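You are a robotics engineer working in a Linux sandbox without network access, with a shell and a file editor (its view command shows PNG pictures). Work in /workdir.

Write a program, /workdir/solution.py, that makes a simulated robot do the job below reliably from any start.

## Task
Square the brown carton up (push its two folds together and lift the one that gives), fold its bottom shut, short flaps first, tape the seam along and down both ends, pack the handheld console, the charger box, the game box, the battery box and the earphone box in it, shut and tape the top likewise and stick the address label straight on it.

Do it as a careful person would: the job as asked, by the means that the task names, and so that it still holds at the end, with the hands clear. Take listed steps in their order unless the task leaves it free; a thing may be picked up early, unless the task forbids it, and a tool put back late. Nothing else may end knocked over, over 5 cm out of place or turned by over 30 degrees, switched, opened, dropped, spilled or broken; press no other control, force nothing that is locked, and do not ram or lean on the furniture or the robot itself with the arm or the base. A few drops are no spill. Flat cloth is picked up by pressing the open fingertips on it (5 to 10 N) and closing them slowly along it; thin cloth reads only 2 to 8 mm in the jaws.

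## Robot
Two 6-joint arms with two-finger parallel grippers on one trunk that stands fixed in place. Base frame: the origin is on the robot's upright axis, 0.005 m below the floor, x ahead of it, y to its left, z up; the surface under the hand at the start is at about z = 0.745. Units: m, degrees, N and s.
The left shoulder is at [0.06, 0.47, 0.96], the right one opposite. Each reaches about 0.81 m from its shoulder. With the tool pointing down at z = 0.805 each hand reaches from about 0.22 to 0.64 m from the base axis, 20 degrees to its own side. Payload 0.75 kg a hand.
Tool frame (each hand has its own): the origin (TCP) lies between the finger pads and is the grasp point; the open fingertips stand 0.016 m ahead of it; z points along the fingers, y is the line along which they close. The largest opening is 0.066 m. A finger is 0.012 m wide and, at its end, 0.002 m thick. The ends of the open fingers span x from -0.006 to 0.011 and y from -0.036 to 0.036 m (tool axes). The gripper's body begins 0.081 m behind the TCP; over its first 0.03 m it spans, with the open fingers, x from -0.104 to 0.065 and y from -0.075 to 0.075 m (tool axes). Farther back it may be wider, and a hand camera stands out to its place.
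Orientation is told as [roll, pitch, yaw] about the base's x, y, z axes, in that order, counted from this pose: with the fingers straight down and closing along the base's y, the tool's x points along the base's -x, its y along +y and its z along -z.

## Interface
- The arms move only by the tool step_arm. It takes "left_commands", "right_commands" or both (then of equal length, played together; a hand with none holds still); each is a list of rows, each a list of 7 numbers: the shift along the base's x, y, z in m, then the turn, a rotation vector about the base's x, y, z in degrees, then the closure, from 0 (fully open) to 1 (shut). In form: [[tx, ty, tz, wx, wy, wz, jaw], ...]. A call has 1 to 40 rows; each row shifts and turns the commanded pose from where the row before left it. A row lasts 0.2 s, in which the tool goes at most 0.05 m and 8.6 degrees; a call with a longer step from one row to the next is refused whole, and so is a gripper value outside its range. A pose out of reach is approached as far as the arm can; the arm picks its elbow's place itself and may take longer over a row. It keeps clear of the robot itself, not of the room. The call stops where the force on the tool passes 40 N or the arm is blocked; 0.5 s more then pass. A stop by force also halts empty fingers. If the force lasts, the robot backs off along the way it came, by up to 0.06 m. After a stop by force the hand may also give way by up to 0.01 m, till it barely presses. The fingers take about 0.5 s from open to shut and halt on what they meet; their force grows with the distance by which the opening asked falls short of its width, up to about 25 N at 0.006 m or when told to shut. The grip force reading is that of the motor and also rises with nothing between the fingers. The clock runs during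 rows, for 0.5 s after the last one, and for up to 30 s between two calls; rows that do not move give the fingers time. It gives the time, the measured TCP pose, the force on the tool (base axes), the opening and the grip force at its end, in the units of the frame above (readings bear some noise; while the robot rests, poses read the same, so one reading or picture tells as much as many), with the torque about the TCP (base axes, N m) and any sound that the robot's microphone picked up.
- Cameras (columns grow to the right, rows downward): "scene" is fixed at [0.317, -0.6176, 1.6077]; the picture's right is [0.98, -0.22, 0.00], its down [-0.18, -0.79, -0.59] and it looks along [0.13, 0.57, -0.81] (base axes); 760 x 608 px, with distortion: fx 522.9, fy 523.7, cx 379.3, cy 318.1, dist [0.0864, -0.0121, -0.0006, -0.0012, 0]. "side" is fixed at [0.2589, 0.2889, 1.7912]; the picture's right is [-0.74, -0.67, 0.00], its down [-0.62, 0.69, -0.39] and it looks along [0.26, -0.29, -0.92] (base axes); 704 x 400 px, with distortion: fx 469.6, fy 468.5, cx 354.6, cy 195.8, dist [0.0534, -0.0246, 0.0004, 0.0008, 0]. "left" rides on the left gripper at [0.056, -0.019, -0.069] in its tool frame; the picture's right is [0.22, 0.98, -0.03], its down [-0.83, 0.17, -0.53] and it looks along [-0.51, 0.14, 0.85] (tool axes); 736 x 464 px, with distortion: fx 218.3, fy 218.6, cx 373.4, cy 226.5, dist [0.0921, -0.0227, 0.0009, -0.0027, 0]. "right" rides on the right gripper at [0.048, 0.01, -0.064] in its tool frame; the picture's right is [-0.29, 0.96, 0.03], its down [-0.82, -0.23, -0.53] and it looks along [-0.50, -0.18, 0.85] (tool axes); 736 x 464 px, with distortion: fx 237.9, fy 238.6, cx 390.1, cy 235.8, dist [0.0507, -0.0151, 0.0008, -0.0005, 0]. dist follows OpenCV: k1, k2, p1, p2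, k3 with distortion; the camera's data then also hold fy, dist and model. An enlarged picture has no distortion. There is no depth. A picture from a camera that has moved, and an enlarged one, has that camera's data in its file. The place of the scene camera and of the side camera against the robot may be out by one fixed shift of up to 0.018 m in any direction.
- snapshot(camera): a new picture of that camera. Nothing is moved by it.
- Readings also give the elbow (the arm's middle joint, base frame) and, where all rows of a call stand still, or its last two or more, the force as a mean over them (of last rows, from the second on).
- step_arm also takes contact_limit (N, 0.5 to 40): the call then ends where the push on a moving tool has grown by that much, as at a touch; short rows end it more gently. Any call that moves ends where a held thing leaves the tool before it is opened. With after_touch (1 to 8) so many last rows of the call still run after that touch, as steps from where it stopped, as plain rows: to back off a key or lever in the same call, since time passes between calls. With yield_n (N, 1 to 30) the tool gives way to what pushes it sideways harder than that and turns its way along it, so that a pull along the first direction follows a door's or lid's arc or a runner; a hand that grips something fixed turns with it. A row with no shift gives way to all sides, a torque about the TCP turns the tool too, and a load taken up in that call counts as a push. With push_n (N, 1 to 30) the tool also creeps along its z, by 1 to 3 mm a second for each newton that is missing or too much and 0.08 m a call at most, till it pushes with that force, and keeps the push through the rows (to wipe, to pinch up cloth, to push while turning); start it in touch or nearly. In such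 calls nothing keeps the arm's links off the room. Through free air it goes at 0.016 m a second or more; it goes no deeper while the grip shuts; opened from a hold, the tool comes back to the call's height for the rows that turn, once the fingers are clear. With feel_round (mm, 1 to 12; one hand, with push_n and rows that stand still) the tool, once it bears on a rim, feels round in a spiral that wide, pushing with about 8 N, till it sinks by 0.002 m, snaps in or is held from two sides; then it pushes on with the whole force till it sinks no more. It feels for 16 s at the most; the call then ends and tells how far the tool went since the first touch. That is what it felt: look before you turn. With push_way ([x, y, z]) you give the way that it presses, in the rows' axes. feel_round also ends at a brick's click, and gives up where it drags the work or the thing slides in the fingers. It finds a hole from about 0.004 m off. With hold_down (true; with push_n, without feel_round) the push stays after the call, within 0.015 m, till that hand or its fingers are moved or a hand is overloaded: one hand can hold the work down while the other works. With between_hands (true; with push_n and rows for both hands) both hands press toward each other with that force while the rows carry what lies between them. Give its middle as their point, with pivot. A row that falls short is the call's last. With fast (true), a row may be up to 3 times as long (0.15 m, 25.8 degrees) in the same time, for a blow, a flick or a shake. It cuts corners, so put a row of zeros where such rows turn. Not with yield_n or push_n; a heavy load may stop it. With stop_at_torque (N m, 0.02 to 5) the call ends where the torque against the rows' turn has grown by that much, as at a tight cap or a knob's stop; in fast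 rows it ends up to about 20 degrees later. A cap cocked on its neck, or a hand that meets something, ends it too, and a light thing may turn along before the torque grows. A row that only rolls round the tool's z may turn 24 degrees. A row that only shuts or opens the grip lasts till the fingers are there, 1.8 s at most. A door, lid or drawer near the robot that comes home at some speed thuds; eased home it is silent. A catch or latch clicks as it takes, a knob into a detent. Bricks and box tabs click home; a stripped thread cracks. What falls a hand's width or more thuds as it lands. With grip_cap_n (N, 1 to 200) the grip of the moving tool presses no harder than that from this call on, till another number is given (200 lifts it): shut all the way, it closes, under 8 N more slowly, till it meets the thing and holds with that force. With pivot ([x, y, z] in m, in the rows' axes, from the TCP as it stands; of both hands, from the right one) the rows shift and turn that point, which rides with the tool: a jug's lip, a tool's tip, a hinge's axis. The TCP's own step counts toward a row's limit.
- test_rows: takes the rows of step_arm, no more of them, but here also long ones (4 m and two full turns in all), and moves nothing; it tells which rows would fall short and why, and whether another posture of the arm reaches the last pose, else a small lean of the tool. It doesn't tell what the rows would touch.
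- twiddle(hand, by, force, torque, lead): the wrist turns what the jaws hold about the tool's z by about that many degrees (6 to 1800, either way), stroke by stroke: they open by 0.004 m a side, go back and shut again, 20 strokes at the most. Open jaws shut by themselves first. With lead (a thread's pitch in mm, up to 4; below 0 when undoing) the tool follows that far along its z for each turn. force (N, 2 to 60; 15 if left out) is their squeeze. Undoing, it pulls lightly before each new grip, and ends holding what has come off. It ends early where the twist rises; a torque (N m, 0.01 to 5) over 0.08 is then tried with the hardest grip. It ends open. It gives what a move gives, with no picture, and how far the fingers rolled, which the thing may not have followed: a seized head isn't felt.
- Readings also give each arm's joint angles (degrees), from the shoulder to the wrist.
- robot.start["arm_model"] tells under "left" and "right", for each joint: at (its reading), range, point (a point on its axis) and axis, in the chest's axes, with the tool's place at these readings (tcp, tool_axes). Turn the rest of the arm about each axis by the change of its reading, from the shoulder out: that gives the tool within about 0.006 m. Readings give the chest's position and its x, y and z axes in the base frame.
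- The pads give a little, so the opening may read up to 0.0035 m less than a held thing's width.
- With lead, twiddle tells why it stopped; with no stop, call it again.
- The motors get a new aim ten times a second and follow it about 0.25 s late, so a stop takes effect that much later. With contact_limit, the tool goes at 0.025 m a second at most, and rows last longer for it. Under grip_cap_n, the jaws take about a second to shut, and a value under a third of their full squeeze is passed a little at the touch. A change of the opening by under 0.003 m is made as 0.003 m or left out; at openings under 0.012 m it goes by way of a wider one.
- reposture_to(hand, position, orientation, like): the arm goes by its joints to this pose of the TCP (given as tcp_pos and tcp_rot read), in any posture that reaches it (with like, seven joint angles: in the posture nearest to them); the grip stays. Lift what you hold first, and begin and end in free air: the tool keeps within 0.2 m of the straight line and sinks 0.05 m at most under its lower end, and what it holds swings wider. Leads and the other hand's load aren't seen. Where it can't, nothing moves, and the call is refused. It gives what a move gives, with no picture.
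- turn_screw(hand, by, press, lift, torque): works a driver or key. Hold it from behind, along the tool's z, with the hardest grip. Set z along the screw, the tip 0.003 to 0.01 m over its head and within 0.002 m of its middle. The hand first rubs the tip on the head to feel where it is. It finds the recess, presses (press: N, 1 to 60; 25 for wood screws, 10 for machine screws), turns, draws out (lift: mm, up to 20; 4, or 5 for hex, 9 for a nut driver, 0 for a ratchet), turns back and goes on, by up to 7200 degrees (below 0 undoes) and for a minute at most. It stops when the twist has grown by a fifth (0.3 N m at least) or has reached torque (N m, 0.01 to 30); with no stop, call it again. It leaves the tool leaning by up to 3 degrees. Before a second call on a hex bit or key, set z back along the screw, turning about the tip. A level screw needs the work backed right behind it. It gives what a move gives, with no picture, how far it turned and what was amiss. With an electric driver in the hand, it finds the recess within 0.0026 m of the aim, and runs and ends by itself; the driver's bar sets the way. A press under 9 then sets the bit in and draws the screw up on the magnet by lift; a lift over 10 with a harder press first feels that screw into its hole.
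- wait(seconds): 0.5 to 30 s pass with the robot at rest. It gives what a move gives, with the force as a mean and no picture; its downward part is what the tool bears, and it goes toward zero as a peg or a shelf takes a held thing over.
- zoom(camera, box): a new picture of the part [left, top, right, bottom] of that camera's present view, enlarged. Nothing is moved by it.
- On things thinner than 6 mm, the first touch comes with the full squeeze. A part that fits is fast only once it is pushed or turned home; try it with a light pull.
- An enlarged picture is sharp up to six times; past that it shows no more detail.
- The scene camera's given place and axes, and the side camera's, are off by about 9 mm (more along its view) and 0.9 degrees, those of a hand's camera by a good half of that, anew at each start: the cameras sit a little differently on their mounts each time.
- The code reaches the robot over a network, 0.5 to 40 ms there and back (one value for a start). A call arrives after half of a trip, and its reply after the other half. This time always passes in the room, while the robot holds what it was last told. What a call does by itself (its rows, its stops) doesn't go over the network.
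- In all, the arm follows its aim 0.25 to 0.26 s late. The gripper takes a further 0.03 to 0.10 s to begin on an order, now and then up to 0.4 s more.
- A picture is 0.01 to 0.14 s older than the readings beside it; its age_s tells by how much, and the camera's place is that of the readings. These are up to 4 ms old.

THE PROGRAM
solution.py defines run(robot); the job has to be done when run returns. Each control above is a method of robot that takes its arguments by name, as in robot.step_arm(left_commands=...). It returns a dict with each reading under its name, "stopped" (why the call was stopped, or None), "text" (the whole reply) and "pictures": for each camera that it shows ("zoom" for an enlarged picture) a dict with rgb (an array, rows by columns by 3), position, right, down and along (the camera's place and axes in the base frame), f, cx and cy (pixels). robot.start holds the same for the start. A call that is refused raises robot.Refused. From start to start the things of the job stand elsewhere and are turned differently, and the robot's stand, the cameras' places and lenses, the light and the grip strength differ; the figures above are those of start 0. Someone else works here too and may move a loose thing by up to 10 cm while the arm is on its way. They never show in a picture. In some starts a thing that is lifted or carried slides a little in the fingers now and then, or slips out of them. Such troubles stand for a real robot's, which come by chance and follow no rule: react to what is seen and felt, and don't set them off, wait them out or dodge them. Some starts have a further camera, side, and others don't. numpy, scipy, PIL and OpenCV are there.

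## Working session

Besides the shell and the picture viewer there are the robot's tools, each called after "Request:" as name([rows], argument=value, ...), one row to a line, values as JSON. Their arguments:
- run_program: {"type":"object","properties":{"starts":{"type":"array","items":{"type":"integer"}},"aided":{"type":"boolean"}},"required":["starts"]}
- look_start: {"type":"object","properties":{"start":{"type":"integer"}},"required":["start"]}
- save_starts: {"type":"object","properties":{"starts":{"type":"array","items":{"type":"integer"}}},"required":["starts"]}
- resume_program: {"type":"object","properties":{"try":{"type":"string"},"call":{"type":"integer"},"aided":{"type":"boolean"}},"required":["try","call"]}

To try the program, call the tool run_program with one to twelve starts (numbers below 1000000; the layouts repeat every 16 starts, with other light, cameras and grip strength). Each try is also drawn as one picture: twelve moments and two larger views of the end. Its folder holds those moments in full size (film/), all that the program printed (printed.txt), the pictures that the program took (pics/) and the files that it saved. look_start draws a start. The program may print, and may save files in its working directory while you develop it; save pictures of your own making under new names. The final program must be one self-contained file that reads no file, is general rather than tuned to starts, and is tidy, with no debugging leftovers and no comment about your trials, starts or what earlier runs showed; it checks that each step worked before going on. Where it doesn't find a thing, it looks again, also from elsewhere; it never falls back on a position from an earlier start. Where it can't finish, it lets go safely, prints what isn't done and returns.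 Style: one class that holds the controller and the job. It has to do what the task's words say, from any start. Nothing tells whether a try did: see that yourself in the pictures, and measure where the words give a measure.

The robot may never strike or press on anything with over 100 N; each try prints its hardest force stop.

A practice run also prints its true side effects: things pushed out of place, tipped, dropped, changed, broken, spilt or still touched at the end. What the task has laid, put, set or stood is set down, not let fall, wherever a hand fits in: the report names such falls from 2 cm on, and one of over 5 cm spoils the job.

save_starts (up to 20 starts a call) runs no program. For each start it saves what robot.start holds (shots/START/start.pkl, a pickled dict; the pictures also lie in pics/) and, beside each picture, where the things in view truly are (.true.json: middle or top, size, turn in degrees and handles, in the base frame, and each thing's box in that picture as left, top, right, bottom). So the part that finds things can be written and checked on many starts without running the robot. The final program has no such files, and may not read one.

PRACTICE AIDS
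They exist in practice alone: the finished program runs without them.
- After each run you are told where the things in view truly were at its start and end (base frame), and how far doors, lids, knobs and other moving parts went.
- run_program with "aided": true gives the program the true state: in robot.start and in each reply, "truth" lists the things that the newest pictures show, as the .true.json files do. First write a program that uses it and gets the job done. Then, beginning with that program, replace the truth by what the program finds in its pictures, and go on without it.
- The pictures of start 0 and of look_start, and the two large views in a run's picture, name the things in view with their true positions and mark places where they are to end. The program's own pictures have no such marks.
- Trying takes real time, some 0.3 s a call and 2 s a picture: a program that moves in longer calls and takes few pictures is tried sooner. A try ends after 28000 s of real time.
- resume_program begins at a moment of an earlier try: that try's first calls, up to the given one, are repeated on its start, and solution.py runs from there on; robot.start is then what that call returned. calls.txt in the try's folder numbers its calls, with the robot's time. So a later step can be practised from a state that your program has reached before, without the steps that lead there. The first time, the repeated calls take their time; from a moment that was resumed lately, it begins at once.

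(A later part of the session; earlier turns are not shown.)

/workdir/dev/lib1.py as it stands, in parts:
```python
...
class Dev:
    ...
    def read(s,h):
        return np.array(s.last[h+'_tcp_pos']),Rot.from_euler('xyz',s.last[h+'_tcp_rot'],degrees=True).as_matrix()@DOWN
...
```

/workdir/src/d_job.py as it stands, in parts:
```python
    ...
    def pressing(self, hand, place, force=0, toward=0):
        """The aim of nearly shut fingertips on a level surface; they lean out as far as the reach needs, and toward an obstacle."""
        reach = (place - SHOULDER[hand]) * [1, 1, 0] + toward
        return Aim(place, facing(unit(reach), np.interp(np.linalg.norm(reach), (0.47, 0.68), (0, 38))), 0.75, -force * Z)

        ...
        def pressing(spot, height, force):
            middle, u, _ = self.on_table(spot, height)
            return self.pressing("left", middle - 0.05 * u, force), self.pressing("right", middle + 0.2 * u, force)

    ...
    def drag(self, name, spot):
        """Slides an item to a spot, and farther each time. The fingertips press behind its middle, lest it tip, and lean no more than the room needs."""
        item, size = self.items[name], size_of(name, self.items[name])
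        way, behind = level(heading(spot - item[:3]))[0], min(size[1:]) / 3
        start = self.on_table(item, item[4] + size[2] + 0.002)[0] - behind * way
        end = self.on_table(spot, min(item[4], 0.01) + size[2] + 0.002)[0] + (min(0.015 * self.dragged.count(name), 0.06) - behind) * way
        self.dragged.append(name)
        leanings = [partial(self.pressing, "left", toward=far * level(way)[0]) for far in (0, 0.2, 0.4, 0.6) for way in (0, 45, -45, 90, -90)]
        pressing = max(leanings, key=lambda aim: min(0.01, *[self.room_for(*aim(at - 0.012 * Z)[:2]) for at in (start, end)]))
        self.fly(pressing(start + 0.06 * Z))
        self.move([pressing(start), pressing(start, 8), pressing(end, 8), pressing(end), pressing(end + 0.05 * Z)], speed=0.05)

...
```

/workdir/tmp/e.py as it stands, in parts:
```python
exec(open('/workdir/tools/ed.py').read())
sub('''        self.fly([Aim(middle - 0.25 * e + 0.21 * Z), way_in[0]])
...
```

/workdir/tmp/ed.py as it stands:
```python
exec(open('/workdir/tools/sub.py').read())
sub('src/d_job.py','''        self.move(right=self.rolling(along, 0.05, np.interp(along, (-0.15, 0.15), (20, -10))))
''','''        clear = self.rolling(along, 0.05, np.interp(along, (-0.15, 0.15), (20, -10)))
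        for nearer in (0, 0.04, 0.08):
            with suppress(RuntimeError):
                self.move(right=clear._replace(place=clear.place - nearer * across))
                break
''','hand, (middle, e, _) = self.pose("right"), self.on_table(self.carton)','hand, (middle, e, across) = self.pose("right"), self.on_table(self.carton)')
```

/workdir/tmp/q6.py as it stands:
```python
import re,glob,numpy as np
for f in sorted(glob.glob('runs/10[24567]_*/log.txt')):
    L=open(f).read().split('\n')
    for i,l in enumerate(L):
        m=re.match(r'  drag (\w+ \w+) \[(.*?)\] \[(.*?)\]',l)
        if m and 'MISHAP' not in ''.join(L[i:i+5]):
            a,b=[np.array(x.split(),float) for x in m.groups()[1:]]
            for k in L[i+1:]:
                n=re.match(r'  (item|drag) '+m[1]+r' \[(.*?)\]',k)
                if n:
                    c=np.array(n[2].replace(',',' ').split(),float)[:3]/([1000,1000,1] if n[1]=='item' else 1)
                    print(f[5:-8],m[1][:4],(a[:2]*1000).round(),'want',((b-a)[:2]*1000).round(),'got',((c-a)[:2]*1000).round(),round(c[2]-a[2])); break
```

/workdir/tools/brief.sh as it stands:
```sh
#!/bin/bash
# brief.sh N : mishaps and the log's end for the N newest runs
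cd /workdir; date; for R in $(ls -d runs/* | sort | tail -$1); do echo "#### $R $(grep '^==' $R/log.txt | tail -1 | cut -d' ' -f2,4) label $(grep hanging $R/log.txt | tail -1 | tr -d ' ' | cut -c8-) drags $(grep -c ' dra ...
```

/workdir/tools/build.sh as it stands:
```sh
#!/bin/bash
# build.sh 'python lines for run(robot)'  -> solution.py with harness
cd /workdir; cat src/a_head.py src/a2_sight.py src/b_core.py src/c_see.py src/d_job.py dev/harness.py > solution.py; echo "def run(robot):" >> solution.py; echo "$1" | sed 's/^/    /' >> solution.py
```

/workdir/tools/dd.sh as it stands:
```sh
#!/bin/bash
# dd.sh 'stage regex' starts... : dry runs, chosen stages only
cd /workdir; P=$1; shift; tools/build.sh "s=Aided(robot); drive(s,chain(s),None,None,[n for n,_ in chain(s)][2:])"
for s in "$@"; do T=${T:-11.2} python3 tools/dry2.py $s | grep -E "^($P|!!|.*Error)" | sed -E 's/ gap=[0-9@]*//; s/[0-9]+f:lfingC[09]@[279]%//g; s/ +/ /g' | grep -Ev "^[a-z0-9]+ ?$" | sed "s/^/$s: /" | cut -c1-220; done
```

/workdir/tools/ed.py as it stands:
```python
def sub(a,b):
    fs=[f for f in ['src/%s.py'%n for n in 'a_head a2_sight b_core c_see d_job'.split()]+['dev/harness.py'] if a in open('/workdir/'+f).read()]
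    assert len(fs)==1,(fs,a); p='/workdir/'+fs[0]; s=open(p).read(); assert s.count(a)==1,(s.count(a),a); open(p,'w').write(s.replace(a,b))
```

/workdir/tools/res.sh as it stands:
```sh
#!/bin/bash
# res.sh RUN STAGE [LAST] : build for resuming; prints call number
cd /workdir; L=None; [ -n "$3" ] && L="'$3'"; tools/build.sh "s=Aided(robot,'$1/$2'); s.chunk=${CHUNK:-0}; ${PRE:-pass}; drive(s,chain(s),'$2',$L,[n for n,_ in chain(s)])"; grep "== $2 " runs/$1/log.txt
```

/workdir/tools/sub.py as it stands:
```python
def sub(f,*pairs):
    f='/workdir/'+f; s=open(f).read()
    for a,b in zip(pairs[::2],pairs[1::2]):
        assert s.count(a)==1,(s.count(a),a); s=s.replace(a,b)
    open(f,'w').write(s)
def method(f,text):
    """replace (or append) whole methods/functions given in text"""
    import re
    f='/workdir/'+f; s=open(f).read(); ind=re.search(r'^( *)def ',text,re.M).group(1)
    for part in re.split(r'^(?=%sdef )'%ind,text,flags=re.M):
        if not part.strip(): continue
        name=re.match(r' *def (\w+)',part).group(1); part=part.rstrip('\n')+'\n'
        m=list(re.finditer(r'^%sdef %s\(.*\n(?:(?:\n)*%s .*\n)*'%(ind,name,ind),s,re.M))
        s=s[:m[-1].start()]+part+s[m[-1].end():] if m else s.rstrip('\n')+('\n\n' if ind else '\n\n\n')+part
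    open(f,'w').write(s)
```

```bash
cd /workdir && sed -n '/^class Aided/,/def call/p' dev/harness.py | cut -c1-200
```

```text
class Aided(Dev):
    """truth is used for the log only (and for dry runs)"""
    def survey(s):
        if not DRY: Job.survey(s)
    def spot(s, n, dy=0):
        t = s.T.get(n) or DRY and s.ever.get(n); return np.array([*t['centre'][:2], t['yaw'] + dy, t['centre'][2]]) if t else None
    def tell(s, what, got, true, k):
        print('  %s %s' % (what, r(got, k)), '' if true is None else 'err %s' % r(got - true, k), scores(), '#%d' % s.nl)
    def find(s, what, *a, **k):
        s.subject = what; return Job.find(s, what, *a, **k)
    def find_things(s):
        if DRY:
            s.label = s.spot('address label', 90); a, b = level(s.label[2]); s.gun = s.label + np.r_[.059 * a + .118 * b, 0]
            if s.true_sleeve() is not None: s.sleeve = s.true_sleeve()
        Job.find_things(s)
        if DRY: s.wall = np.array([.6, .64 + .006 * s.label[2], s.label[2], 0]); s.boards = [s.label + np.r_[.065 * a + .058 * b, 0] - [0, 0, 90, 0]] + [s.spot(n) for n in s.ever if n == 'black job bo
        t = s.ever.get('address label'); print('  wall', r(s.wall, K4), 'boards', r(s.boards, K4), 'table', r(s.table, 1e3, 1), t and r(t['centre'][2] - .083, 1e3, 1))
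    def roomiest(s):
        o = Job.roomiest(s); print('  room', r(o, K4[:3])); return o
    def withdraw(s):
        print('  MISHAP', s.n, sys.exc_info()[1]); s.show(); s.peek(at=(s.pose('left').place + s.pose('right').place) / 2, half=.3, cameras=s.fixed); Job.withdraw(s)
    def see_label_at(s, *a):
        s.subject = 'hanging'; o = Job.see_label_at(s, *a); t = s.spot('address label', 90)
        print('  hanging', None if o is None else r(o, K4[:3], 1), None if t is None else r(t[:3] - s.label_spot(), K4[:3]), scores(), '#%d' % s.nl); return o
    def clasp(s, hand, what, width, *a):
        if DRY: s.expect = width
        Job.clasp(s, hand, what, width, *a); print('  clasp', what, r([width, s.width(hand)], 1e3, 1))
    def release(s, hand):
        Job.release(s, hand); s.expect = 0
    def see_rest(s):
        if DRY:
            next(s.looks(s.on_table(ABREAST, .09)[0], .2, BOTH_EYES)); s.upright = not s.upright; s.rim = LOW if s.taped[TALL] else TALL; s.carton = np.r_[ABREAST, np.zeros(5)]; return
        s.subject = 'rest'; Job.see_rest(s); s.tell(*(('stands', s.carton, s.true_carton(), K8) if s.upright else ('lies', s.sleeve, s.true_sleeve(), K8[:4])))
    def see_tape(s):
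        CONTRAST.clear(); Job.see_tape(s); print('  tape', s.taped[s.rim], *[''.join('%x' % min(15, int(c * 10)) if c == c else '.' for c in cs) for cs in CONTRAST], '#%d' % s.nl)
        if DRY: s.taped[s.rim] = True
    def stow(s, name):
        Job.stow(s, name)
        if DRY: s.packed[name] = s.items[name]
    def see_packing(s):
        old = dict(s.packed)
        if DRY: s.keepitems, s.items = s.items, {}
        Job.see_packing(s); m, e, l = s.on_table(s.carton)
        print('  inside', *['%s%s/%d' % (n[:3], r(np.array([e, l, Z]) @ (s.ever[n]['centre'] - m), 1e3), s.ever[n]['tilt']) for n in s.packed if n not in old and n in s.ever])
    def see_sleeve(s, *a, **k):
        Job.see_sleeve(s, *a, **k); s.tell('sleeve t%.1f' % (1e3 * s.table), s.sleeve, s.true_sleeve(), K8[:4])
    def see_carton(s, *a, **k):
        Job.see_carton(s, *a, **k); s.tell('carton', s.carton, None if DRY else s.true_carton(), K8)
    def see_gun(s, *a, **k):
        Job.see_gun(s, *a, **k); s.tell('gun', s.gun, s.spot('red tape gun'), K4)
    def see_label(s, *a, **k):
        Job.see_label(s, *a, **k); s.tell('label', s.label, s.spot('address label', 90), K4)
    def item_error(s, n, it):
        t = s.spot(n); return None if t is None else r([*(it[:2] - t[:2]), wrap(it[2] - t[2], 90 if 'ear' in n else 180), s.table + it[4] + size_of(n, it)[2] / 2 - t[3]], K4)
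    def see_items(s, *a):
        s.subject = 'items'
        if DRY:
            old = s.__dict__.get('keepitems', {}); T = lambda n, t: np.array([*t['centre'][:2], t['yaw'], t['size'][0] / ITEMS[n][0][0], .008, 0, 0, 0])
            for t in SWEEPS[0]: s.fly(s.vantage('left', np.array([.2 + .3 * t[0], .21 + .5 * t[1], 1.13]), np.r_[t, .76]))
            s.items = {n: old.get(n, T(n, s.ever[n])) for n in ITEMS if n not in s.packed}; return
        Job.see_items(s, *a); print('  items', *['%s%s%s' % (n[:3], '*' * int(it[7]) + ('~%d,%d' % tuple(it[5:7]) if it[5] else ''), s.item_error(n, it)) for n, it in s.items.items()], scores(), '#%d'
    def fit_item(s, views, name, spot, spread, *a):
        o = Job.fit_item(s, views, name, spot, spread, *a)
        if spread[2] < 30: print('  item', name, r(o[0], [1e3, 1e3, 1, 100, 1e3, 1, 1, 1]), s.item_error(name, o[0]), scores())
        return o
    def drag(s, name, spot):
        print('  drag', name, s.items[name][:3], spot); Job.drag(s, name, spot); s.items[name][:3] = spot
    def true_held(s):
        g = s.T.get('red tape gun')
        if not g or DRY: return None
        p, R = s.pose('right')[:2]; G = (g['centre'] - p) @ R; H = (g['handles'][0] - p) @ R; A = s.held[1]
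        return G, Rotation.align_vectors([H - G], [A @ [-.094, -.0172, 0]])[0].as_matrix() @ A
    def see_gun_in_hand(s):
        s.subject = 'held'; old = s.held; Job.see_gun_in_hand(s); D = lambda t, u: t and (r((t[0] - u[0]) @ u[1], 1e3), r(turn_of(t[1] @ u[1].T) @ u[1], 1, 1))
        print('  held', D(s.held, old), 'true-seen', D(s.true_held(), s.held), scores())
    def state(s):
        o = Dev.state(s)
        if 'label' in s.stage: t = s.T.get('address label'); return t and '%s %s %s %s' % (t['centre'], t['yaw'], t['tilt'], t['foot_top_z'])
        if s.load['right'] > 3 and s.true_held():
            G, A = s.true_held(); p, R = s.pose('right')[:2]; c = s.true_carton(); m, e, l = s.on_table(s.carton if c is None else c, s.rim)
            o = 'roller %s slip %s box %s' % (r(np.array([e, l, Z]) @ (p + R @ (G + A @ ROLLER) - m), 1e3), r(turn_of(A @ s.held[1].T) @ s.held[1]), None if c is None else r(c * [1e3, 1e3, 1, 1, 1, 1,
        return o

def drive(s, stages, first=None, last=None, verbose=()):
    names = [n for n, _ in stages]
    try:
        for n, f in stages[names.index(first) if first else 0: names.index(last) + 1 if last else None]:
            s.stage = n; s.verbose = n in verbose and not DRY; s.save(n); f()
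        s.save('end')
    except Exception: print('\n'.join(l[:200] for l in traceback.format_exc().split('\n')[3:] if l[:3] != '   ')); s.show()

def chain(s):
    return list(zip('survey table open square stand short1 slide1 long1 tape1 flip splay items pack short2 slide3 long2 tape2 label tidy'.split(), [f for _, f in s.steps()]))
K4 = np.array([1e3, 1e3, 1, 1e3]); K8 = np.array([1e3, 1e3, 1, 1, 1, 1, 1, 1])
DRY = bool(os.environ.get('DRY')); QUICK = False
```

```bash
cd /workdir && grep -n "pickle.load" dev/harness.py | cut -c1-200; sed -i '0,/s.__dict__.update(pickle.load/s//s.dragged = []; s.__dict__.update(pickle.load/' dev/harness.py; tools/dd.sh nothing; python3 tools/mc.py 150 3 | tail -6; tools/res.sh 108_start112 pack pack
```

```text
15:            s.__dict__.update(pickle.load(open('/workdir/runs/%s.pkl' % resume, 'rb'))); s.robot = robot; s.now = robot.start; s.T = {}; s.__dict__.setdefault('gun_home', s.gun[:3].copy()); s.items
0 char [ 0.591  0.277 78.648] wall 0.210 0  {'wall': (0.001, 'pick')}
0 batt [0.756 0.273 6.646] wall 0.162 0 the left hand cannot get to [0.61 0.33 0.82] move {}
0 game [ 0.611  0.43  76.043] wall 0.058 1  {'wall': (-0.003, 'drag')}
13 hand [0.805 0.356 3.643] wall 0.316 0 the left hand cannot get to [0.75 0.37 0.82] move {}
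12 batt [  0.26    0.577 -82.969] wall 0.073 1  {'wall': (-0.001, 'drag')}
[0, 1, 2, 3, 4, 5, 6, 7, 8, 9, 10, 11, 12, 13, 14, 15] 5 143 [107  36]
== pack call 260 t 471 cpu 49
```

```bash
cd /workdir && cat > tmp/e1.py <<'E'
exec(open('tools/ed.py').read())
sub('''(0.47, 0.68), (0, 38))''','''(0.47, 0.68, 0.74), (0, 38, 52))''')
sub('''[pressing(start), pressing(start, 8), pressing(end, 8), pressing(end), pressing(end + 0.05 * Z)]''','''[pressing(start), *[pressing(at, 8) for at in np.linspace(start, end, 5)], pressing(end), pressing(end + 0.05 * Z)]''')
E
python3 tmp/e1.py; tools/dd.sh nothing; python3 tools/mc.py 150 3 | tail -6; tools/res.sh 108_start112 pack pack
```

```text
0 char [ 0.591  0.277 78.648] wall 0.210 0  {'wall': (0.001, 'pick')}
0 game [ 0.611  0.43  76.043] wall 0.058 1  {'wall': (-0.001, 'drag')}
13 hand [0.805 0.356 3.643] wall 0.316 0 the left hand cannot get to [0.62 0.42 0.82] move {}
12 batt [  0.26    0.577 -82.969] wall 0.073 1  {'wall': (-0.001, 'drag')}
[0, 1, 2, 3, 4, 5, 6, 7, 8, 9, 10, 11, 12, 13, 14, 15] 4 143 [106  37]
== pack call 260 t 471 cpu 49
```

Request:
resume_program(try="108_start112", call=260, aided=true)

```text
start 112: the program crashed; ended at 472 s after 0 calls; force stops 0; side effects: none; picture: runs/109_start112/film.png
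truly, at the start (base frame, m): brown carton middle [0.402, 0.072, 0.747], turned -82.0 degrees; handheld console middle [0.537, 0.358, 0.763], turned -112.0 degrees; brown carton inside top [0.358, 0.066, 0.824], turned -82.0 degrees; charger box middle [0.614, 0.282, 0.771], turned 17.0 degrees; game box middle [0.645, 0.416, 0.763], turned -106.0 degrees; battery box middle [0.71, 0.264, 0.764], turned -159.0 degrees; earphone box middle [0.721, 0.377, 0.767], turned 164.0 degrees; address label middle [0.314, -0.424, 0.828], turned -101.0 degrees; brown carton back bottom flap middle [0.334, -0.088, 0.756], turned to 0.0 degrees (shut 90.0, open 0.0); brown carton back wall middle [0.422, -0.076, 0.756], turned to 178.0 degrees (shut 90.0, open 0.0); brown carton right bottom flap middle [0.343, -0.122, 0.75], turned to -0.0 degrees (shut 90.0, open 0.0); brown carton front bottom flap middle [0.314, 0.06, 0.747], turned to 0.0 degrees (shut 90.0, open 0.0); brown carton left bottom flap middle [0.313, 0.096, 0.754], turned to 0.0 degrees (shut 90.0, open 0.0); brown carton back top flap middle [0.51, -0.064, 0.756], turned to 0.0 degrees (shut 90.0, open 0.0); brown carton left wall middle [0.397, 0.107, 0.754], turned to 2.0 degrees (shut 90.0, open 0.0); brown carton right top flap middle [0.511, -0.099, 0.75], turned to -0.0 degrees (shut 90.0, open 0.0)
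truly, at the end (base frame, m): brown carton middle [0.503, 0.043, 0.798], turned -95.0 degrees; handheld console middle [0.537, 0.358, 0.763], turned -112.0 degrees; brown carton inside top [0.427, 0.05, 0.753], turned -95.0 degrees; charger box middle [0.614, 0.282, 0.771], turned 17.0 degrees; game box middle [0.645, 0.416, 0.763], turned -106.0 degrees; battery box middle [0.71, 0.264, 0.764], turned -159.0 degrees; earphone box middle [0.721, 0.377, 0.767], turned 164.0 degrees; address label middle [0.313, -0.425, 0.828], turned -101.0 degrees; brown carton right top flap middle [0.417, -0.062, 0.883], turned to -0.0 degrees (shut 90.0, open 0.0); brown carton back top flap middle [0.316, 0.058, 0.865], turned to -63.5 degrees (shut 90.0, open 0.0); brown carton right wall middle [0.416, -0.062, 0.798], turned to 89.3 degrees (shut 90.0, open 0.0); brown carton back wall middle [0.35, 0.055, 0.798], turned to 90.7 degrees (shut 90.0, open 0.0); brown carton front top flap middle [0.537, 0.04, 0.866], turned to -62.4 degrees (shut 90.0, open 0.0); brown carton right bottom flap middle [0.42, -0.024, 0.751], turned to 89.9 degrees (shut 90.0, open 0.0); brown carton left top flap middle [0.437, 0.16, 0.883], turned to 0.0 degrees (shut 90.0, open 0.0); red tape gun middle [0.437, -0.326, 0.782], turned -10.0 degrees
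truly, parts that move: brown carton back bottom flap turns from 90 (shut) to 0 (open) degrees: 0 at the start, -2.9 to 90.3 on the way, 90.2 at the end; brown carton back wall turns from 90 (shut) to 0 (open) degrees: 178 at the start, 45 to 178 on the way, 90.7 at the end; brown carton right bottom flap turns from 90 (shut) to 0 (open) degrees: -0 at the start, -0 to 140.6 on the way, 89.9 at the end; brown carton front bottom flap turns from 90 (shut) to 0 (open) degrees: 0 at the start, 0 to 90.3 on the way, 90.2 at the end; brown carton left bottom flap turns from 90 (shut) to 0 (open) degrees: 0 at the start, 0 to 140.5 on the way, 89.9 at the end; brown carton back top flap turns from 90 (shut) to 0 (open) degrees: 0 at the start, -107.5 to 1.2 on the way, -63.5 at the end; brown carton left wall turns from 90 (shut) to 0 (open) degrees: 2 at the start, 2 to 91.3 on the way, 89.3 at the end; brown carton right top flap turns from 90 (shut) to 0 (open) degrees: -0 at the start, -0 to -0 on the way, -0 at the end
Traceback (most recent call last):
  File "solution.py", line 1674, in run
    s=Aided(robot,'108_start112/pack'); s.chunk=0; pass; drive(s,chain(s),'pack','pack',[n for n,_ in chain(s)])
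  File "solution.py", line 1492, in __init__
    s.dragged = []; s.__dict__.update(pickle.load(open('/workdir/runs/%s.pkl' % resume, 'rb'))); s.robot = robot; s.now = robot.start; s.T = {}; s.__dict__.setdefault('gun_home', s.gun[:3].copy()); s.items, s.packed = ({n: (v if len(v) == 8 else np.r_[v[:5], 0, 0, np.r_[v, 0][5]]) for n, v in d.items()} for d in (s.items, s.packed))
                                                  ~~~~^^^^^^^^^^^^^^^^^^^^^^^^^^^^^^^^^^^^^^^
FileNotFoundError: [Errno 2] No such file or directory: '/workdir/runs/108_start112/pack.pkl'
```

```bash
cd /workdir && tools/brief.sh 1 | cut -c1-220; grep -E "^  (items |drag|inside)" $(ls -d runs/109*)/log.txt | cut -c1-150
```

```text
#### runs/109_start112  label  drags 0 tapes 0
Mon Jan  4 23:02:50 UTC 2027
```

```bash
cd /workdir && ls -la runs/108_start112/pack.pkl runs/109_start112/; cat tools/build.sh; sed -n 1,22p dev/harness.py | cut -c1-240
```

```text
runs/109_start112/:
total 1368
drwxr-xr-x   4 agent agent    4096 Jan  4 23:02 .
drwxr-xr-x 168 agent agent    4096 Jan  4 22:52 ..
-rw-r--r--   1 agent agent    5018 Jan  1  1970 calls.txt
drwxr-xr-x   2 agent agent    4096 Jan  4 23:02 film
-rw-r--r--   1 agent agent 1269728 Jan  1  1970 film.png
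-rw-r--r--   1 agent agent       0 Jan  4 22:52 log.txt
drwxr-xr-x   2 agent agent    4096 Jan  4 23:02 pics
-rw-r--r--   1 agent agent     973 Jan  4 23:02 printed.txt
-rw-r--r--   1 agent agent  102040 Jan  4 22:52 solution.py
#!/bin/bash
# build.sh 'python lines for run(robot)'  -> solution.py with harness
cd /workdir; cat src/a_head.py src/a2_sight.py src/b_core.py src/c_see.py src/d_job.py dev/harness.py > solution.py; echo "def run(robot):" >> solution.py; echo "$1" | sed 's/^/    /' >> solution.py


# ======================= development harness (not part of the final program)
import sys, pickle, time, builtins, traceback, os
np.set_printoptions(precision=3, suppress=True, linewidth=220)
_LOG = open('log.txt', 'w')
def print(*a, **k): builtins.print(*a, **k, file=_LOG, flush=True)
def r(v, k=1, n=0): return np.round(np.asarray(v, float) * k, n).astype(int if n == 0 else float).tolist()
SHORTN = lambda n: n[13:].replace(' bottom flap', 'B').replace(' top flap', 'T').replace(' wall', 'W')

class Dev(Job):
    verbose = False
    def __init__(s, robot, resume=None):
        if resume:
            s.dragged = []; s.__dict__.update(pickle.load(open('/workdir/runs/%s.pkl' % resume, 'rb'))); s.robot = robot; s.now = robot.start; s.T = {}; s.__dict__.setdefault('gun_home', s.gun[:3].copy()); s.items, s.packed = ({n: (v if len
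        else:
            s.n = 0; s.T = {}; s.ever = {}; s.stage = 'start'; s.nl = 0; s.note(robot.start); Job.__init__(s, robot)
    def save(s, tag):
        pickle.dump({k: v for k, v in s.__dict__.items() if k not in ('robot', 'now', 'verbose', 'chunk', 'deep')}, open(tag + '.pkl', 'wb'))
        print('== %s call %d t %.0f cpu %.0f' % (tag, s.n, s.now['time'], time.process_time()))
    def note(s, reply):
        for t in reply.get('truth') or []: s.T[t['name']] = s.ever[t['name']] = tls: cannot access 'runs/108_start112/pack.pkl': No such file or directory
```

```bash
cd /workdir && ls runs/108_start112 | grep -v look_ | tr '\n' ' '; echo; ls runs/108_start112 | wc -l; du -sh runs/108_start112 runs/108_start114 runs; ls runs/108_start114 | grep -v look_ | tr '\n' ' '; ls runs/108_start112 | grep look_ | tail -1; grep "^==" runs/108_start112/log.txt | tail -4; df -h /workdir | tail -1
```

```text
calls.txt film.png log.txt long1.pkl open.pkl printed.txt short1.pkl slide1.pkl solution.py square.pkl stand.pkl survey.pkl table.pkl tape1.pkl 
138
136M	runs/108_start112
112M	runs/108_start114
11G	runs
calls.txt film.png log.txt open.pkl printed.txt short1.pkl solution.py square.pkl stand.pkl survey.pkl table.pkl look_124_pack.pkl
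== flip call 215 t 381 cpu 40
== splay call 245 t 440 cpu 45
== items call 254 t 467 cpu 46
== pack call 260 t 471 cpu 49
/dev/vda        252G   13G   69G  16% /
```

```bash
cd /workdir && tools/dd.sh nothing; rm -rf tmp/src_110; cp -r src tmp/src_110; tail -2 solution.py
```

```text
def run(robot):
    s=Aided(robot); drive(s,chain(s),None,None,[n for n,_ in chain(s)][2:])
```

Request:
run_program(starts=[112,150,138,140,143,139], aided=true)

```text
start 112: the program ran to its end; ended at 1116 s after 662 calls; force stops 0; side effects: none; picture: runs/110_start112/film.png
truly, at the start (base frame, m): brown carton middle [0.402, 0.072, 0.747], turned -82.0 degrees; handheld console middle [0.537, 0.358, 0.763], turned -112.0 degrees; brown carton inside top [0.358, 0.066, 0.824], turned -82.0 degrees; charger box middle [0.614, 0.282, 0.771], turned 17.0 degrees; game box middle [0.645, 0.416, 0.763], turned -106.0 degrees; battery box middle [0.71, 0.264, 0.764], turned -159.0 degrees; earphone box middle [0.721, 0.377, 0.767], turned 164.0 degrees; address label middle [0.314, -0.424, 0.828], turned -101.0 degrees; brown carton back bottom flap middle [0.334, -0.088, 0.756], turned to 0.0 degrees (shut 90.0, open 0.0); brown carton back wall middle [0.422, -0.076, 0.756], turned to 178.0 degrees (shut 90.0, open 0.0); brown carton right bottom flap middle [0.343, -0.122, 0.75], turned to -0.0 degrees (shut 90.0, open 0.0); brown carton front bottom flap middle [0.314, 0.06, 0.747], turned to 0.0 degrees (shut 90.0, open 0.0); brown carton left bottom flap middle [0.313, 0.096, 0.754], turned to 0.0 degrees (shut 90.0, open 0.0); brown carton back top flap middle [0.51, -0.064, 0.756], turned to 0.0 degrees (shut 90.0, open 0.0); brown carton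 left wall middle [0.397, 0.107, 0.754], turned to 2.0 degrees (shut 90.0, open 0.0); brown carton right top flap middle [0.511, -0.099, 0.75], turned to -0.0 degrees (shut 90.0, open 0.0)
truly, at the end (base frame, m): brown carton middle [0.514, 0.04, 0.798], turned -66.0 degrees; handheld console middle [0.416, 0.072, 0.762], turned -157.0 degrees; brown carton inside top [0.444, 0.009, 0.753], turned -66.0 degrees; charger box middle [0.416, -0.006, 0.766], turned 23.0 degrees; game box middle [0.49, -0.047, 0.762], turned 21.0 degrees; battery box middle [0.479, 0.025, 0.759], turned -157.0 degrees; earphone box middle [0.478, 0.022, 0.796], turned 25.0 degrees; address label middle [0.42, -0.005, 0.85], turned -157.0 degrees; brown carton left top flap middle [0.415, 0.076, 0.844], turned to 89.9 degrees (shut 90.0, open 0.0); brown carton left wall middle [0.399, 0.11, 0.798], turned to 89.4 degrees (shut 90.0, open 0.0); brown carton front top flap middle [0.479, 0.024, 0.848], turned to 90.2 degrees (shut 90.0, open 0.0); brown carton back top flap middle [0.409, -0.008, 0.848], turned to 90.2 degrees (shut 90.0, open 0.0); brown carton left bottom flap middle [0.415, 0.076, 0.751], turned to 89.7 degrees (shut 90.0, open 0.0); brown carton back wall middle [0.374, -0.024, 0.798], turned to 90.6 degrees (shut 90.0, open 0.0); brown carton right top flap middle [0.474, -0.06, 0.844], turned to 89.9 degrees (shut 90.0, open 0.0); label feeder middle [0.338, -0.428, 0.791], turned -101.0 degrees
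truly, parts that move: brown carton back bottom flap turns from 90 (shut) to 0 (open) degrees: 0 at the start, -2.5 to 90.3 on the way, 90 at the end; brown carton back wall turns from 90 (shut) to 0 (open) degrees: 178 at the start, 45 to 178 on the way, 90.6 at the end; brown carton right bottom flap turns from 90 (shut) to 0 (open) degrees: -0 at the start, -0 to 140.6 on the way, 89.7 at the end; brown carton front bottom flap turns from 90 (shut) to 0 (open) degrees: 0 at the start, 0 to 90.3 on the way, 90 at the end; brown carton left bottom flap turns from 90 (shut) to 0 (open) degrees: 0 at the start, 0 to 141.2 on the way, 89.7 at the end; brown carton back top flap turns from 90 (shut) to 0 (open) degrees: 0 at the start, -105.6 to 90.3 on the way, 90.2 at the end; brown carton left wall turns from 90 (shut) to 0 (open) degrees: 2 at the start, 2 to 90.2 on the way, 89.4 at the end; brown carton right top flap turns from 90 (shut) to 0 (open) degrees: -0 at the start, -0 to 141 on the way, 89.9 at the end

start 150: the program ran to its end; ended at 915 s after 517 calls; force stops 0; side effects: none; picture: runs/110_start150/film.png
truly, at the start (base frame, m): brown carton middle [0.469, 0.156, 0.74], turned -95.0 degrees; handheld console middle [0.311, 0.454, 0.756], turned 94.0 degrees; brown carton inside top [0.425, 0.16, 0.817], turned -95.0 degrees; charger box middle [0.391, 0.411, 0.763], turned -95.0 degrees; game box middle [0.377, 0.539, 0.755], turned -41.0 degrees; battery box middle [0.486, 0.427, 0.756], turned 58.0 degrees; earphone box middle [0.504, 0.542, 0.759], turned -32.0 degrees; address label middle [0.461, -0.351, 0.821], turned -83.0 degrees; brown carton back bottom flap middle [0.368, 0.015, 0.749], turned to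 0.0 degrees (shut 90.0, open 0.0); brown carton right bottom flap middle [0.368, -0.021, 0.743], turned to -0.0 degrees (shut 90.0, open 0.0); brown carton front bottom flap middle [0.381, 0.164, 0.74], turned to 0.0 degrees (shut 90.0, open 0.0); brown carton back wall middle [0.456, 0.007, 0.749], turned to 178.0 degrees (shut 90.0, open 0.0); brown carton right wall middle [0.453, -0.028, 0.743], turned to 2.0 degrees (shut 90.0, open 0.0); brown carton left bottom flap middle [0.388, 0.199, 0.746], turned to 0.0 degrees (shut 90.0, open 0.0); black job board middle [0.413, 0.493, 0.742], turned -84.0 degrees; brown carton left wall middle [0.472, 0.191, 0.746], turned to 2.0 degrees (shut 90.0, open 0.0)
truly, at the end (base frame, m): brown carton middle [0.509, 0.04, 0.791], turned -67.0 degrees; handheld console middle [0.408, 0.073, 0.755], turned -159.0 degrees; brown carton inside top [0.438, 0.01, 0.746], turned -67.0 degrees; charger box middle [0.407, -0.002, 0.759], turned -158.0 degrees; game box middle [0.485, -0.046, 0.755], turned 20.0 degrees; battery box middle [0.475, 0.025, 0.752], turned 22.0 degrees; earphone box middle [0.474, 0.024, 0.775], turned 22.0 degrees; address label middle [0.413, -0.002, 0.843], turned -158.0 degrees; brown carton left top flap middle [0.41, 0.077, 0.837], turned to 90.0 degrees (shut 90.0, open 0.0); brown carton left wall middle [0.395, 0.113, 0.791], turned to 89.5 degrees (shut 90.0, open 0.0); brown carton back top flap middle [0.403, -0.006, 0.841], turned to 90.3 degrees (shut 90.0, open 0.0); brown carton front top flap middle [0.474, 0.025, 0.841], turned to 90.2 degrees (shut 90.0, open 0.0); brown carton left bottom flap middle [0.41, 0.077, 0.744], turned to 89.7 degrees (shut 90.0, open 0.0); brown carton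 back wall middle [0.368, -0.021, 0.791], turned to 90.5 degrees (shut 90.0, open 0.0); brown carton right top flap middle [0.467, -0.058, 0.837], turned to 90.0 degrees (shut 90.0, open 0.0); brown carton back bottom flap middle [0.403, -0.006, 0.74], turned to 90.0 degrees (shut 90.0, open 0.0)
truly, parts that move: brown carton back bottom flap turns from 90 (shut) to 0 (open) degrees: 0 at the start, -2.7 to 90.3 on the way, 90 at the end; brown carton right bottom flap turns from 90 (shut) to 0 (open) degrees: -0 at the start, -0 to 140.4 on the way, 89.7 at the end; brown carton front bottom flap turns from 90 (shut) to 0 (open) degrees: 0 at the start, 0 to 90.3 on the way, 90 at the end; brown carton back wall turns from 90 (shut) to 0 (open) degrees: 178 at the start, 45 to 178 on the way, 90.5 at the end; brown carton right wall turns from 90 (shut) to 0 (open) degrees: 2 at the start, 2 to 135 on the way, 89.5 at the end; brown carton left bottom flap turns from 90 (shut) to 0 (open) degrees: 0 at the start, -0.1 to 140.8 on the way, 89.7 at the end; brown carton left wall turns from 90 (shut) to 0 (open) degrees: 2 at the start, 2 to 89.6 on the way, 89.5 at the end; brown carton left top flap turns from 90 (shut) to 0 (open) degrees: 0 at the start, 0 to 141.1 on the way, 90 at the end

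start 138: the program ran to its end; ended at 1030 s after 579 calls; force stops 0; side effects: none; picture: runs/110_start138/film.png
truly, at the start (base frame, m): brown carton middle [0.482, 0.24, 0.738], turned -99.0 degrees; handheld console middle [0.703, 0.54, 0.754], turned -83.0 degrees; brown carton inside top [0.438, 0.246, 0.815], turned -99.0 degrees; charger box middle [0.607, 0.56, 0.762], turned -162.0 degrees; game box middle [0.619, 0.462, 0.754], turned -46.0 degrees; battery box middle [0.524, 0.571, 0.755], turned 179.0 degrees; earphone box middle [0.496, 0.478, 0.758], turned 45.0 degrees; address label middle [0.409, -0.38, 0.82], turned -86.0 degrees; brown carton right bottom flap middle [0.371, 0.07, 0.741], turned to -0.0 degrees (shut 90.0, open 0.0); brown carton back bottom flap middle [0.372, 0.105, 0.748], turned to 0.0 degrees (shut 90.0, open 0.0); brown carton right wall middle [0.454, 0.057, 0.741], turned to 2.0 degrees (shut 90.0, open 0.0); brown carton back wall middle [0.46, 0.092, 0.748], turned to 178.0 degrees (shut 90.0, open 0.0); brown carton left bottom flap middle [0.403, 0.287, 0.745], turned to 0.0 degrees (shut 90.0, open 0.0); brown carton front bottom flap middle [0.394, 0.253, 0.738], turned to 0.0 degrees (shut 90.0, open 0.0); brown carton right top flap middle [0.539, 0.044, 0.741], turned to -0.0 degrees (shut 90.0, open 0.0); brown carton back top flap middle [0.548, 0.078, 0.748], turned to 0.0 degrees (shut 90.0, open 0.0)
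truly, at the end (base frame, m): brown carton middle [0.512, 0.04, 0.789], turned -67.0 degrees; handheld console middle [0.414, 0.082, 0.754], turned 24.0 degrees; brown carton inside top [0.441, 0.01, 0.744], turned -67.0 degrees; charger box middle [0.412, -0.005, 0.758], turned -157.0 degrees; game box middle [0.49, -0.051, 0.753], turned 21.0 degrees; battery box middle [0.475, 0.025, 0.75], turned -157.0 degrees; earphone box middle [0.476, 0.026, 0.774], turned 112.0 degrees; address label middle [0.416, -0.002, 0.842], turned -157.0 degrees; brown carton left top flap middle [0.413, 0.077, 0.836], turned to 89.9 degrees (shut 90.0, open 0.0); brown carton left wall middle [0.398, 0.113, 0.789], turned to 89.4 degrees (shut 90.0, open 0.0); brown carton back top flap middle [0.406, -0.006, 0.84], turned to 90.3 degrees (shut 90.0, open 0.0); brown carton front top flap middle [0.477, 0.025, 0.84], turned to 90.2 degrees (shut 90.0, open 0.0); brown carton left bottom flap middle [0.413, 0.077, 0.742], turned to 89.7 degrees (shut 90.0, open 0.0); brown carton back wall middle [0.371, -0.021, 0.789], turned to 90.6 degrees (shut 90.0, open 0.0); brown carton right top flap middle [0.469, -0.059, 0.836], turned to 89.9 degrees (shut 90.0, open 0.0); brown carton back bottom flap middle [0.406, -0.006, 0.738], turned to 90.0 degrees (shut 90.0, open 0.0)
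truly, parts that move: brown carton right bottom flap turns from 90 (shut) to 0 (open) degrees: -0 at the start, -0 to 140.7 on the way, 89.7 at the end; brown carton back bottom flap turns from 90 (shut) to 0 (open) degrees: 0 at the start, -2.9 to 90.3 on the way, 90 at the end; brown carton right wall turns from 90 (shut) to 0 (open) degrees: 2 at the start, 2 to 135 on the way, 89.4 at the end; brown carton back wall turns from 90 (shut) to 0 (open) degrees: 178 at the start, 45 to 178 on the way, 90.6 at the end; brown carton left bottom flap turns from 90 (shut) to 0 (open) degrees: 0 at the start, 0 to 141.2 on the way, 89.7 at the end; brown carton front bottom flap turns from 90 (shut) to 0 (open) degrees: 0 at the start, -0.8 to 90.3 on the way, 90 at the end; brown carton right top flap turns from 90 (shut) to 0 (open) degrees: -0 at the start, -0 to 141.6 on the way, 89.9 at the end; brown carton back top flap turns from 90 (shut) to 0 (open) degrees: 0 at the start, -105.6 to 90.3 on the way, 90.3 at the end

start 140: the program ran to its end; ended at 966 s after 547 calls; force stops 0; side effects: none; picture: runs/110_start140/film.png
truly, at the start (base frame, m): brown carton middle [0.41, 0.162, 0.746], turned -71.0 degrees; handheld console middle [0.452, 0.543, 0.762], turned -89.0 degrees; brown carton inside top [0.368, 0.148, 0.822], turned -71.0 degrees; charger box middle [0.362, 0.587, 0.768], turned -131.0 degrees; game box middle [0.354, 0.485, 0.76], turned 161.0 degrees; battery box middle [0.258, 0.606, 0.761], turned -165.0 degrees; earphone box middle [0.245, 0.484, 0.764], turned 23.0 degrees; address label middle [0.408, -0.341, 0.827], turned -72.0 degrees; brown carton back bottom flap middle [0.376, -0.008, 0.755],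 turned to 0.0 degrees (shut 90.0, open 0.0); brown carton right bottom flap middle [0.391, -0.04, 0.748], turned to -0.0 degrees (shut 90.0, open 0.0); brown carton back wall middle [0.46, 0.021, 0.755], turned to 178.0 degrees (shut 90.0, open 0.0); brown carton front bottom flap middle [0.326, 0.133, 0.746], turned to 0.0 degrees (shut 90.0, open 0.0); brown carton right wall middle [0.471, -0.012, 0.748], turned to 2.0 degrees (shut 90.0, open 0.0); brown carton left bottom flap middle [0.318, 0.168, 0.752], turned to 0.0 degrees (shut 90.0, open 0.0); black job board middle [0.349, 0.531, 0.748], turned 93.0 degrees; brown carton left wall middle [0.399, 0.196, 0.752], turned to 2.0 degrees (shut 90.0, open 0.0)
truly, at the end (base frame, m): brown carton middle [0.514, 0.036, 0.796], turned -68.0 degrees; handheld console middle [0.415, 0.067, 0.761], turned 21.0 degrees; brown carton inside top [0.442, 0.007, 0.752], turned -68.0 degrees; charger box middle [0.415, -0.007, 0.764], turned 22.0 degrees; game box middle [0.491, -0.052, 0.76], turned -161.0 degrees; battery box middle [0.481, 0.019, 0.757], turned -160.0 degrees; earphone box middle [0.477, 0.02, 0.779], turned 22.0 degrees; address label middle [0.418, -0.005, 0.849], turned -159.0 degrees; brown carton left top flap middle [0.416, 0.075, 0.843], turned to 89.9 degrees (shut 90.0, open 0.0); brown carton left wall middle [0.401, 0.111, 0.796], turned to 89.4 degrees (shut 90.0, open 0.0); brown carton back top flap middle [0.407, -0.008, 0.847], turned to 90.2 degrees (shut 90.0, open 0.0); brown carton front top flap middle [0.478, 0.022, 0.847], turned to 90.2 degrees (shut 90.0, open 0.0); brown carton left bottom flap middle [0.416, 0.075, 0.749], turned to 89.7 degrees (shut 90.0, open 0.0);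 brown carton back wall middle [0.371, -0.022, 0.796], turned to 90.6 degrees (shut 90.0, open 0.0); brown carton right top flap middle [0.47, -0.062, 0.843], turned to 89.9 degrees (shut 90.0, open 0.0); brown carton back bottom flap middle [0.407, -0.008, 0.746], turned to 90.0 degrees (shut 90.0, open 0.0)
truly, parts that move: brown carton back bottom flap turns from 90 (shut) to 0 (open) degrees: 0 at the start, -2.7 to 90.3 on the way, 90 at the end; brown carton right bottom flap turns from 90 (shut) to 0 (open) degrees: -0 at the start, -0 to 140.9 on the way, 89.7 at the end; brown carton back wall turns from 90 (shut) to 0 (open) degrees: 178 at the start, 45 to 178 on the way, 90.6 at the end; brown carton front bottom flap turns from 90 (shut) to 0 (open) degrees: 0 at the start, 0 to 90.3 on the way, 90 at the end; brown carton right wall turns from 90 (shut) to 0 (open) degrees: 2 at the start, 2 to 135 on the way, 89.4 at the end; brown carton left bottom flap turns from 90 (shut) to 0 (open) degrees: 0 at the start, 0 to 141.1 on the way, 89.7 at the end; brown carton left wall turns from 90 (shut) to 0 (open) degrees: 2 at the start, 2 to 90.1 on the way, 89.4 at the end; brown carton left top flap turns from 90 (shut) to 0 (open) degrees: 0 at the start, 0 to 141 on the way, 89.9 at the end

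start 143: the program ran to its end; ended at 921 s after 517 calls; force stops 0; side effects: none; picture: runs/110_start143/film.png
truly, at the start (base frame, m): brown carton middle [0.497, 0.157, 0.744], turned -90.0 degrees; handheld console middle [0.388, 0.399, 0.76], turned 83.0 degrees; brown carton inside top [0.453, 0.157, 0.821], turned -90.0 degrees; charger box middle [0.508, 0.376, 0.767], turned -102.0 degrees; game box middle [0.46, 0.48, 0.759], turned 156.0 degrees; battery box middle [0.622, 0.388, 0.76], turned 178.0 degrees; earphone box middle [0.575, 0.475, 0.763], turned -55.0 degrees; address label middle [0.415, -0.35, 0.826], turned -85.0 degrees; brown carton back bottom flap middle [0.408, 0.007, 0.753], turned to 0.0 degrees (shut 90.0, open 0.0); brown carton right bottom flap middle [0.411, -0.028, 0.747], turned to -0.0 degrees (shut 90.0, open 0.0); brown carton front bottom flap middle [0.408, 0.157, 0.744], turned to 0.0 degrees (shut 90.0, open 0.0); brown carton back wall middle [0.496, 0.007, 0.753], turned to 178.0 degrees (shut 90.0, open 0.0); brown carton left bottom flap middle [0.412, 0.192, 0.751], turned to 0.0 degrees (shut 90.0, open 0.0); brown carton right wall middle [0.496, -0.029, 0.747], turned to 2.0 degrees (shut 90.0, open 0.0); brown carton left wall middle [0.497, 0.192, 0.751], turned to 2.0 degrees (shut 90.0, open 0.0); black job board middle [0.505, 0.437, 0.746], turned -73.0 degrees
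truly, at the end (base frame, m): brown carton middle [0.51, 0.046, 0.795], turned -67.0 degrees; handheld console middle [0.413, 0.078, 0.759], turned 22.0 degrees; brown carton inside top [0.44, 0.016, 0.75], turned -67.0 degrees; charger box middle [0.41, 0.001, 0.762], turned -157.0 degrees; game box middle [0.487, -0.042, 0.758], turned -160.0 degrees; battery box middle [0.477, 0.03, 0.755], turned -158.0 degrees; earphone box middle [0.477, 0.029, 0.777], turned -67.0 degrees; address label middle [0.413, 0.006, 0.847], turned -157.0 degrees; brown carton left top flap middle [0.412, 0.083, 0.842], turned to 90.0 degrees (shut 90.0, open 0.0); brown carton back top flap middle [0.405, -0.001, 0.845], turned to 90.3 degrees (shut 90.0, open 0.0); brown carton left wall middle [0.396, 0.118, 0.795], turned to 89.3 degrees (shut 90.0, open 0.0); brown carton front top flap middle [0.475, 0.031, 0.845], turned to 90.2 degrees (shut 90.0, open 0.0); brown carton back wall middle [0.37, -0.016, 0.795], turned to 90.7 degrees (shut 90.0, open 0.0); brown carton left bottom flap middle [0.412, 0.083, 0.748], turned to 89.7 degrees (shut 90.0, open 0.0); brown carton right top flap middle [0.469, -0.053, 0.842], turned to 90.0 degrees (shut 90.0, open 0.0); brown carton back bottom flap middle [0.405, -0.001, 0.744], turned to 90.0 degrees (shut 90.0, open 0.0)
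truly, parts that move: brown carton back bottom flap turns from 90 (shut) to 0 (open) degrees: 0 at the start, -2.7 to 90.3 on the way, 90 at the end; brown carton right bottom flap turns from 90 (shut) to 0 (open) degrees: -0 at the start, -0 to 141.2 on the way, 89.7 at the end; brown carton front bottom flap turns from 90 (shut) to 0 (open) degrees: 0 at the start, 0 to 90.3 on the way, 90 at the end; brown carton back wall turns from 90 (shut) to 0 (open) degrees: 178 at the start, 45 to 178 on the way, 90.7 at the end; brown carton left bottom flap turns from 90 (shut) to 0 (open) degrees: 0 at the start, 0 to 141.3 on the way, 89.7 at the end; brown carton right wall turns from 90 (shut) to 0 (open) degrees: 2 at the start, 2 to 135 on the way, 89.3 at the end; brown carton left wall turns from 90 (shut) to 0 (open) degrees: 2 at the start, 2 to 89.6 on the way, 89.3 at the end; brown carton left top flap turns from 90 (shut) to 0 (open) degrees: 0 at the start, 0 to 141.3 on the way, 90 at the end

start 139: the program ran to its end; ended at 982 s after 564 calls; force stops 0; side effects: none; picture: runs/110_start139/film.png
truly, at the start (base frame, m): brown carton middle [0.381, 0.1, 0.736], turned -90.0 degrees; handheld console middle [0.709, 0.311, 0.752], turned -112.0 degrees; brown carton inside top [0.336, 0.1, 0.813], turned -90.0 degrees; charger box middle [0.627, 0.412, 0.758], turned 138.0 degrees; game box middle [0.57, 0.315, 0.751], turned 171.0 degrees; battery box middle [0.541, 0.457, 0.752], turned 16.0 degrees; earphone box middle [0.489, 0.376, 0.755], turned -109.0 degrees; address label middle [0.339, -0.36, 0.818], turned -92.0 degrees; brown carton back bottom flap middle [0.291, -0.05, 0.745], turned to 0.0 degrees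 (shut 90.0, open 0.0); brown carton right bottom flap middle [0.295, -0.085, 0.739], turned to -0.0 degrees (shut 90.0, open 0.0); brown carton back wall middle [0.38, -0.05, 0.745], turned to 178.0 degrees (shut 90.0, open 0.0); brown carton front bottom flap middle [0.292, 0.1, 0.736], turned to 0.0 degrees (shut 90.0, open 0.0); brown carton left bottom flap middle [0.296, 0.135, 0.743], turned to 0.0 degrees (shut 90.0, open 0.0); brown carton left wall middle [0.381, 0.135, 0.743], turned to 2.0 degrees (shut 90.0, open 0.0); brown carton back top flap middle [0.468, -0.051, 0.745], turned to 0.0 degrees (shut 90.0, open 0.0); brown carton front top flap middle [0.469, 0.099, 0.736], turned to 0.0 degrees (shut 90.0, open 0.0)
truly, at the end (base frame, m): brown carton middle [0.511, 0.04, 0.787], turned -67.0 degrees; handheld console middle [0.414, 0.078, 0.751], turned -158.0 degrees; brown carton inside top [0.44, 0.01, 0.742], turned -67.0 degrees; charger box middle [0.411, -0.004, 0.754], turned -158.0 degrees; game box middle [0.487, -0.045, 0.75], turned -159.0 degrees; battery box middle [0.476, 0.026, 0.747], turned 21.0 degrees; earphone box middle [0.477, 0.026, 0.769], turned -68.0 degrees; address label middle [0.414, 0.004, 0.839], turned -157.0 degrees; brown carton left top flap middle [0.412, 0.078, 0.834], turned to 90.0 degrees (shut 90.0, open 0.0); brown carton left wall middle [0.397, 0.113, 0.787], turned to 89.5 degrees (shut 90.0, open 0.0); brown carton back top flap middle [0.405, -0.005, 0.837], turned to 90.3 degrees (shut 90.0, open 0.0); brown carton front top flap middle [0.476, 0.025, 0.837], turned to 90.2 degrees (shut 90.0, open 0.0); brown carton back wall middle [0.37, -0.02, 0.787], turned to 90.5 degrees (shut 90.0, open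 0.0); brown carton left bottom flap middle [0.412, 0.078, 0.74], turned to 89.7 degrees (shut 90.0, open 0.0); brown carton right top flap middle [0.469, -0.058, 0.834], turned to 90.0 degrees (shut 90.0, open 0.0); label feeder middle [0.363, -0.363, 0.78], turned -91.0 degrees
truly, parts that move: brown carton back bottom flap turns from 90 (shut) to 0 (open) degrees: 0 at the start, -2.7 to 90.3 on the way, 90 at the end; brown carton right bottom flap turns from 90 (shut) to 0 (open) degrees: -0 at the start, -0 to 140.9 on the way, 89.8 at the end; brown carton back wall turns from 90 (shut) to 0 (open) degrees: 178 at the start, 45 to 178 on the way, 90.5 at the end; brown carton front bottom flap turns from 90 (shut) to 0 (open) degrees: 0 at the start, 0 to 90.3 on the way, 90 at the end; brown carton left bottom flap turns from 90 (shut) to 0 (open) degrees: 0 at the start, 0 to 141.4 on the way, 89.7 at the end; brown carton left wall turns from 90 (shut) to 0 (open) degrees: 2 at the start, 2 to 89.6 on the way, 89.5 at the end; brown carton back top flap turns from 90 (shut) to 0 (open) degrees: 0 at the start, -106.2 to 90.3 on the way, 90.3 at the end; brown carton front top flap turns from 90 (shut) to 0 (open) degrees: 0 at the start, -107.6 to 90.3 on the way, 90.2 at the end
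```

```bash
cd /workdir && tools/brief.sh 6 | cut -c1-220; sed -i 's/10\[24567\]/11[0-9]/' tmp/q6.py; python3 tmp/q6.py
```

```text
#### runs/110_start112 end 662 label [1.5,-0.6,-0.6][3,-1,-1][0.66]#115 drags 8 tapes 2
#### runs/110_start138 end 579 label [1.7,-1.5,0.3][2,-2,0][0.61]#86 drags 2 tapes 2
#### runs/110_start139 end 564 label [0.6,5.8,-0.0][-1,6,0][0.65]#81 drags 1 tapes 2
#### runs/110_start140 end 547 label [2.1,-0.6,-0.6][1,-3,-1][0.74]#84 drags 2 tapes 2
#### runs/110_start143 end 517 label [-0.7,2.4,-0.6][-4,7,0][0.68]#74 drags 0 tapes 2
#### runs/110_start150 end 517 label [1.0,-0.5,-0.6][-1,-1,-1][0.56]#74 drags 0 tapes 2
110_start112 batt [708. 266.] want [-92.  77.] got [-77.  61.] -1
110_start112 earp [720. 378.] want [-94.  34.] got [-33.  11.] -1
110_start112 earp [687. 389.] want [-62.  52.] got [-3.  2.] 0
110_start112 earp [684. 391.] want [-56.  20.] got [-7.  2.] -1
110_start112 earp [677. 393.] want [-56.  21.] got [-6.  2.] 0
110_start112 earp [671. 395.] want [-46.  38.] got [-3.  1.] 0
110_start112 earp [668. 396.] want [-46.  39.] got [-4.  3.] -1
110_start112 earp [664. 399.] want [-38.  13.] got [-44.  13.] 89
110_start138 hand [703. 543.] want [-100.    0.] got [-99.  -4.] 0
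110_start138 batt [522. 570.] want [ -3. -20.] got [ 78. -23.] 2
110_start139 hand [711. 309.] want [-92.  78.] got [-74.  60.] 9
110_start140 earp [243. 486.] want [40.  0.] got [ 2. -1.] 1
110_start140 earp [245. 485.] want [40.  0.] got [50.  1.] 1
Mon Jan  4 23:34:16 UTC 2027
```

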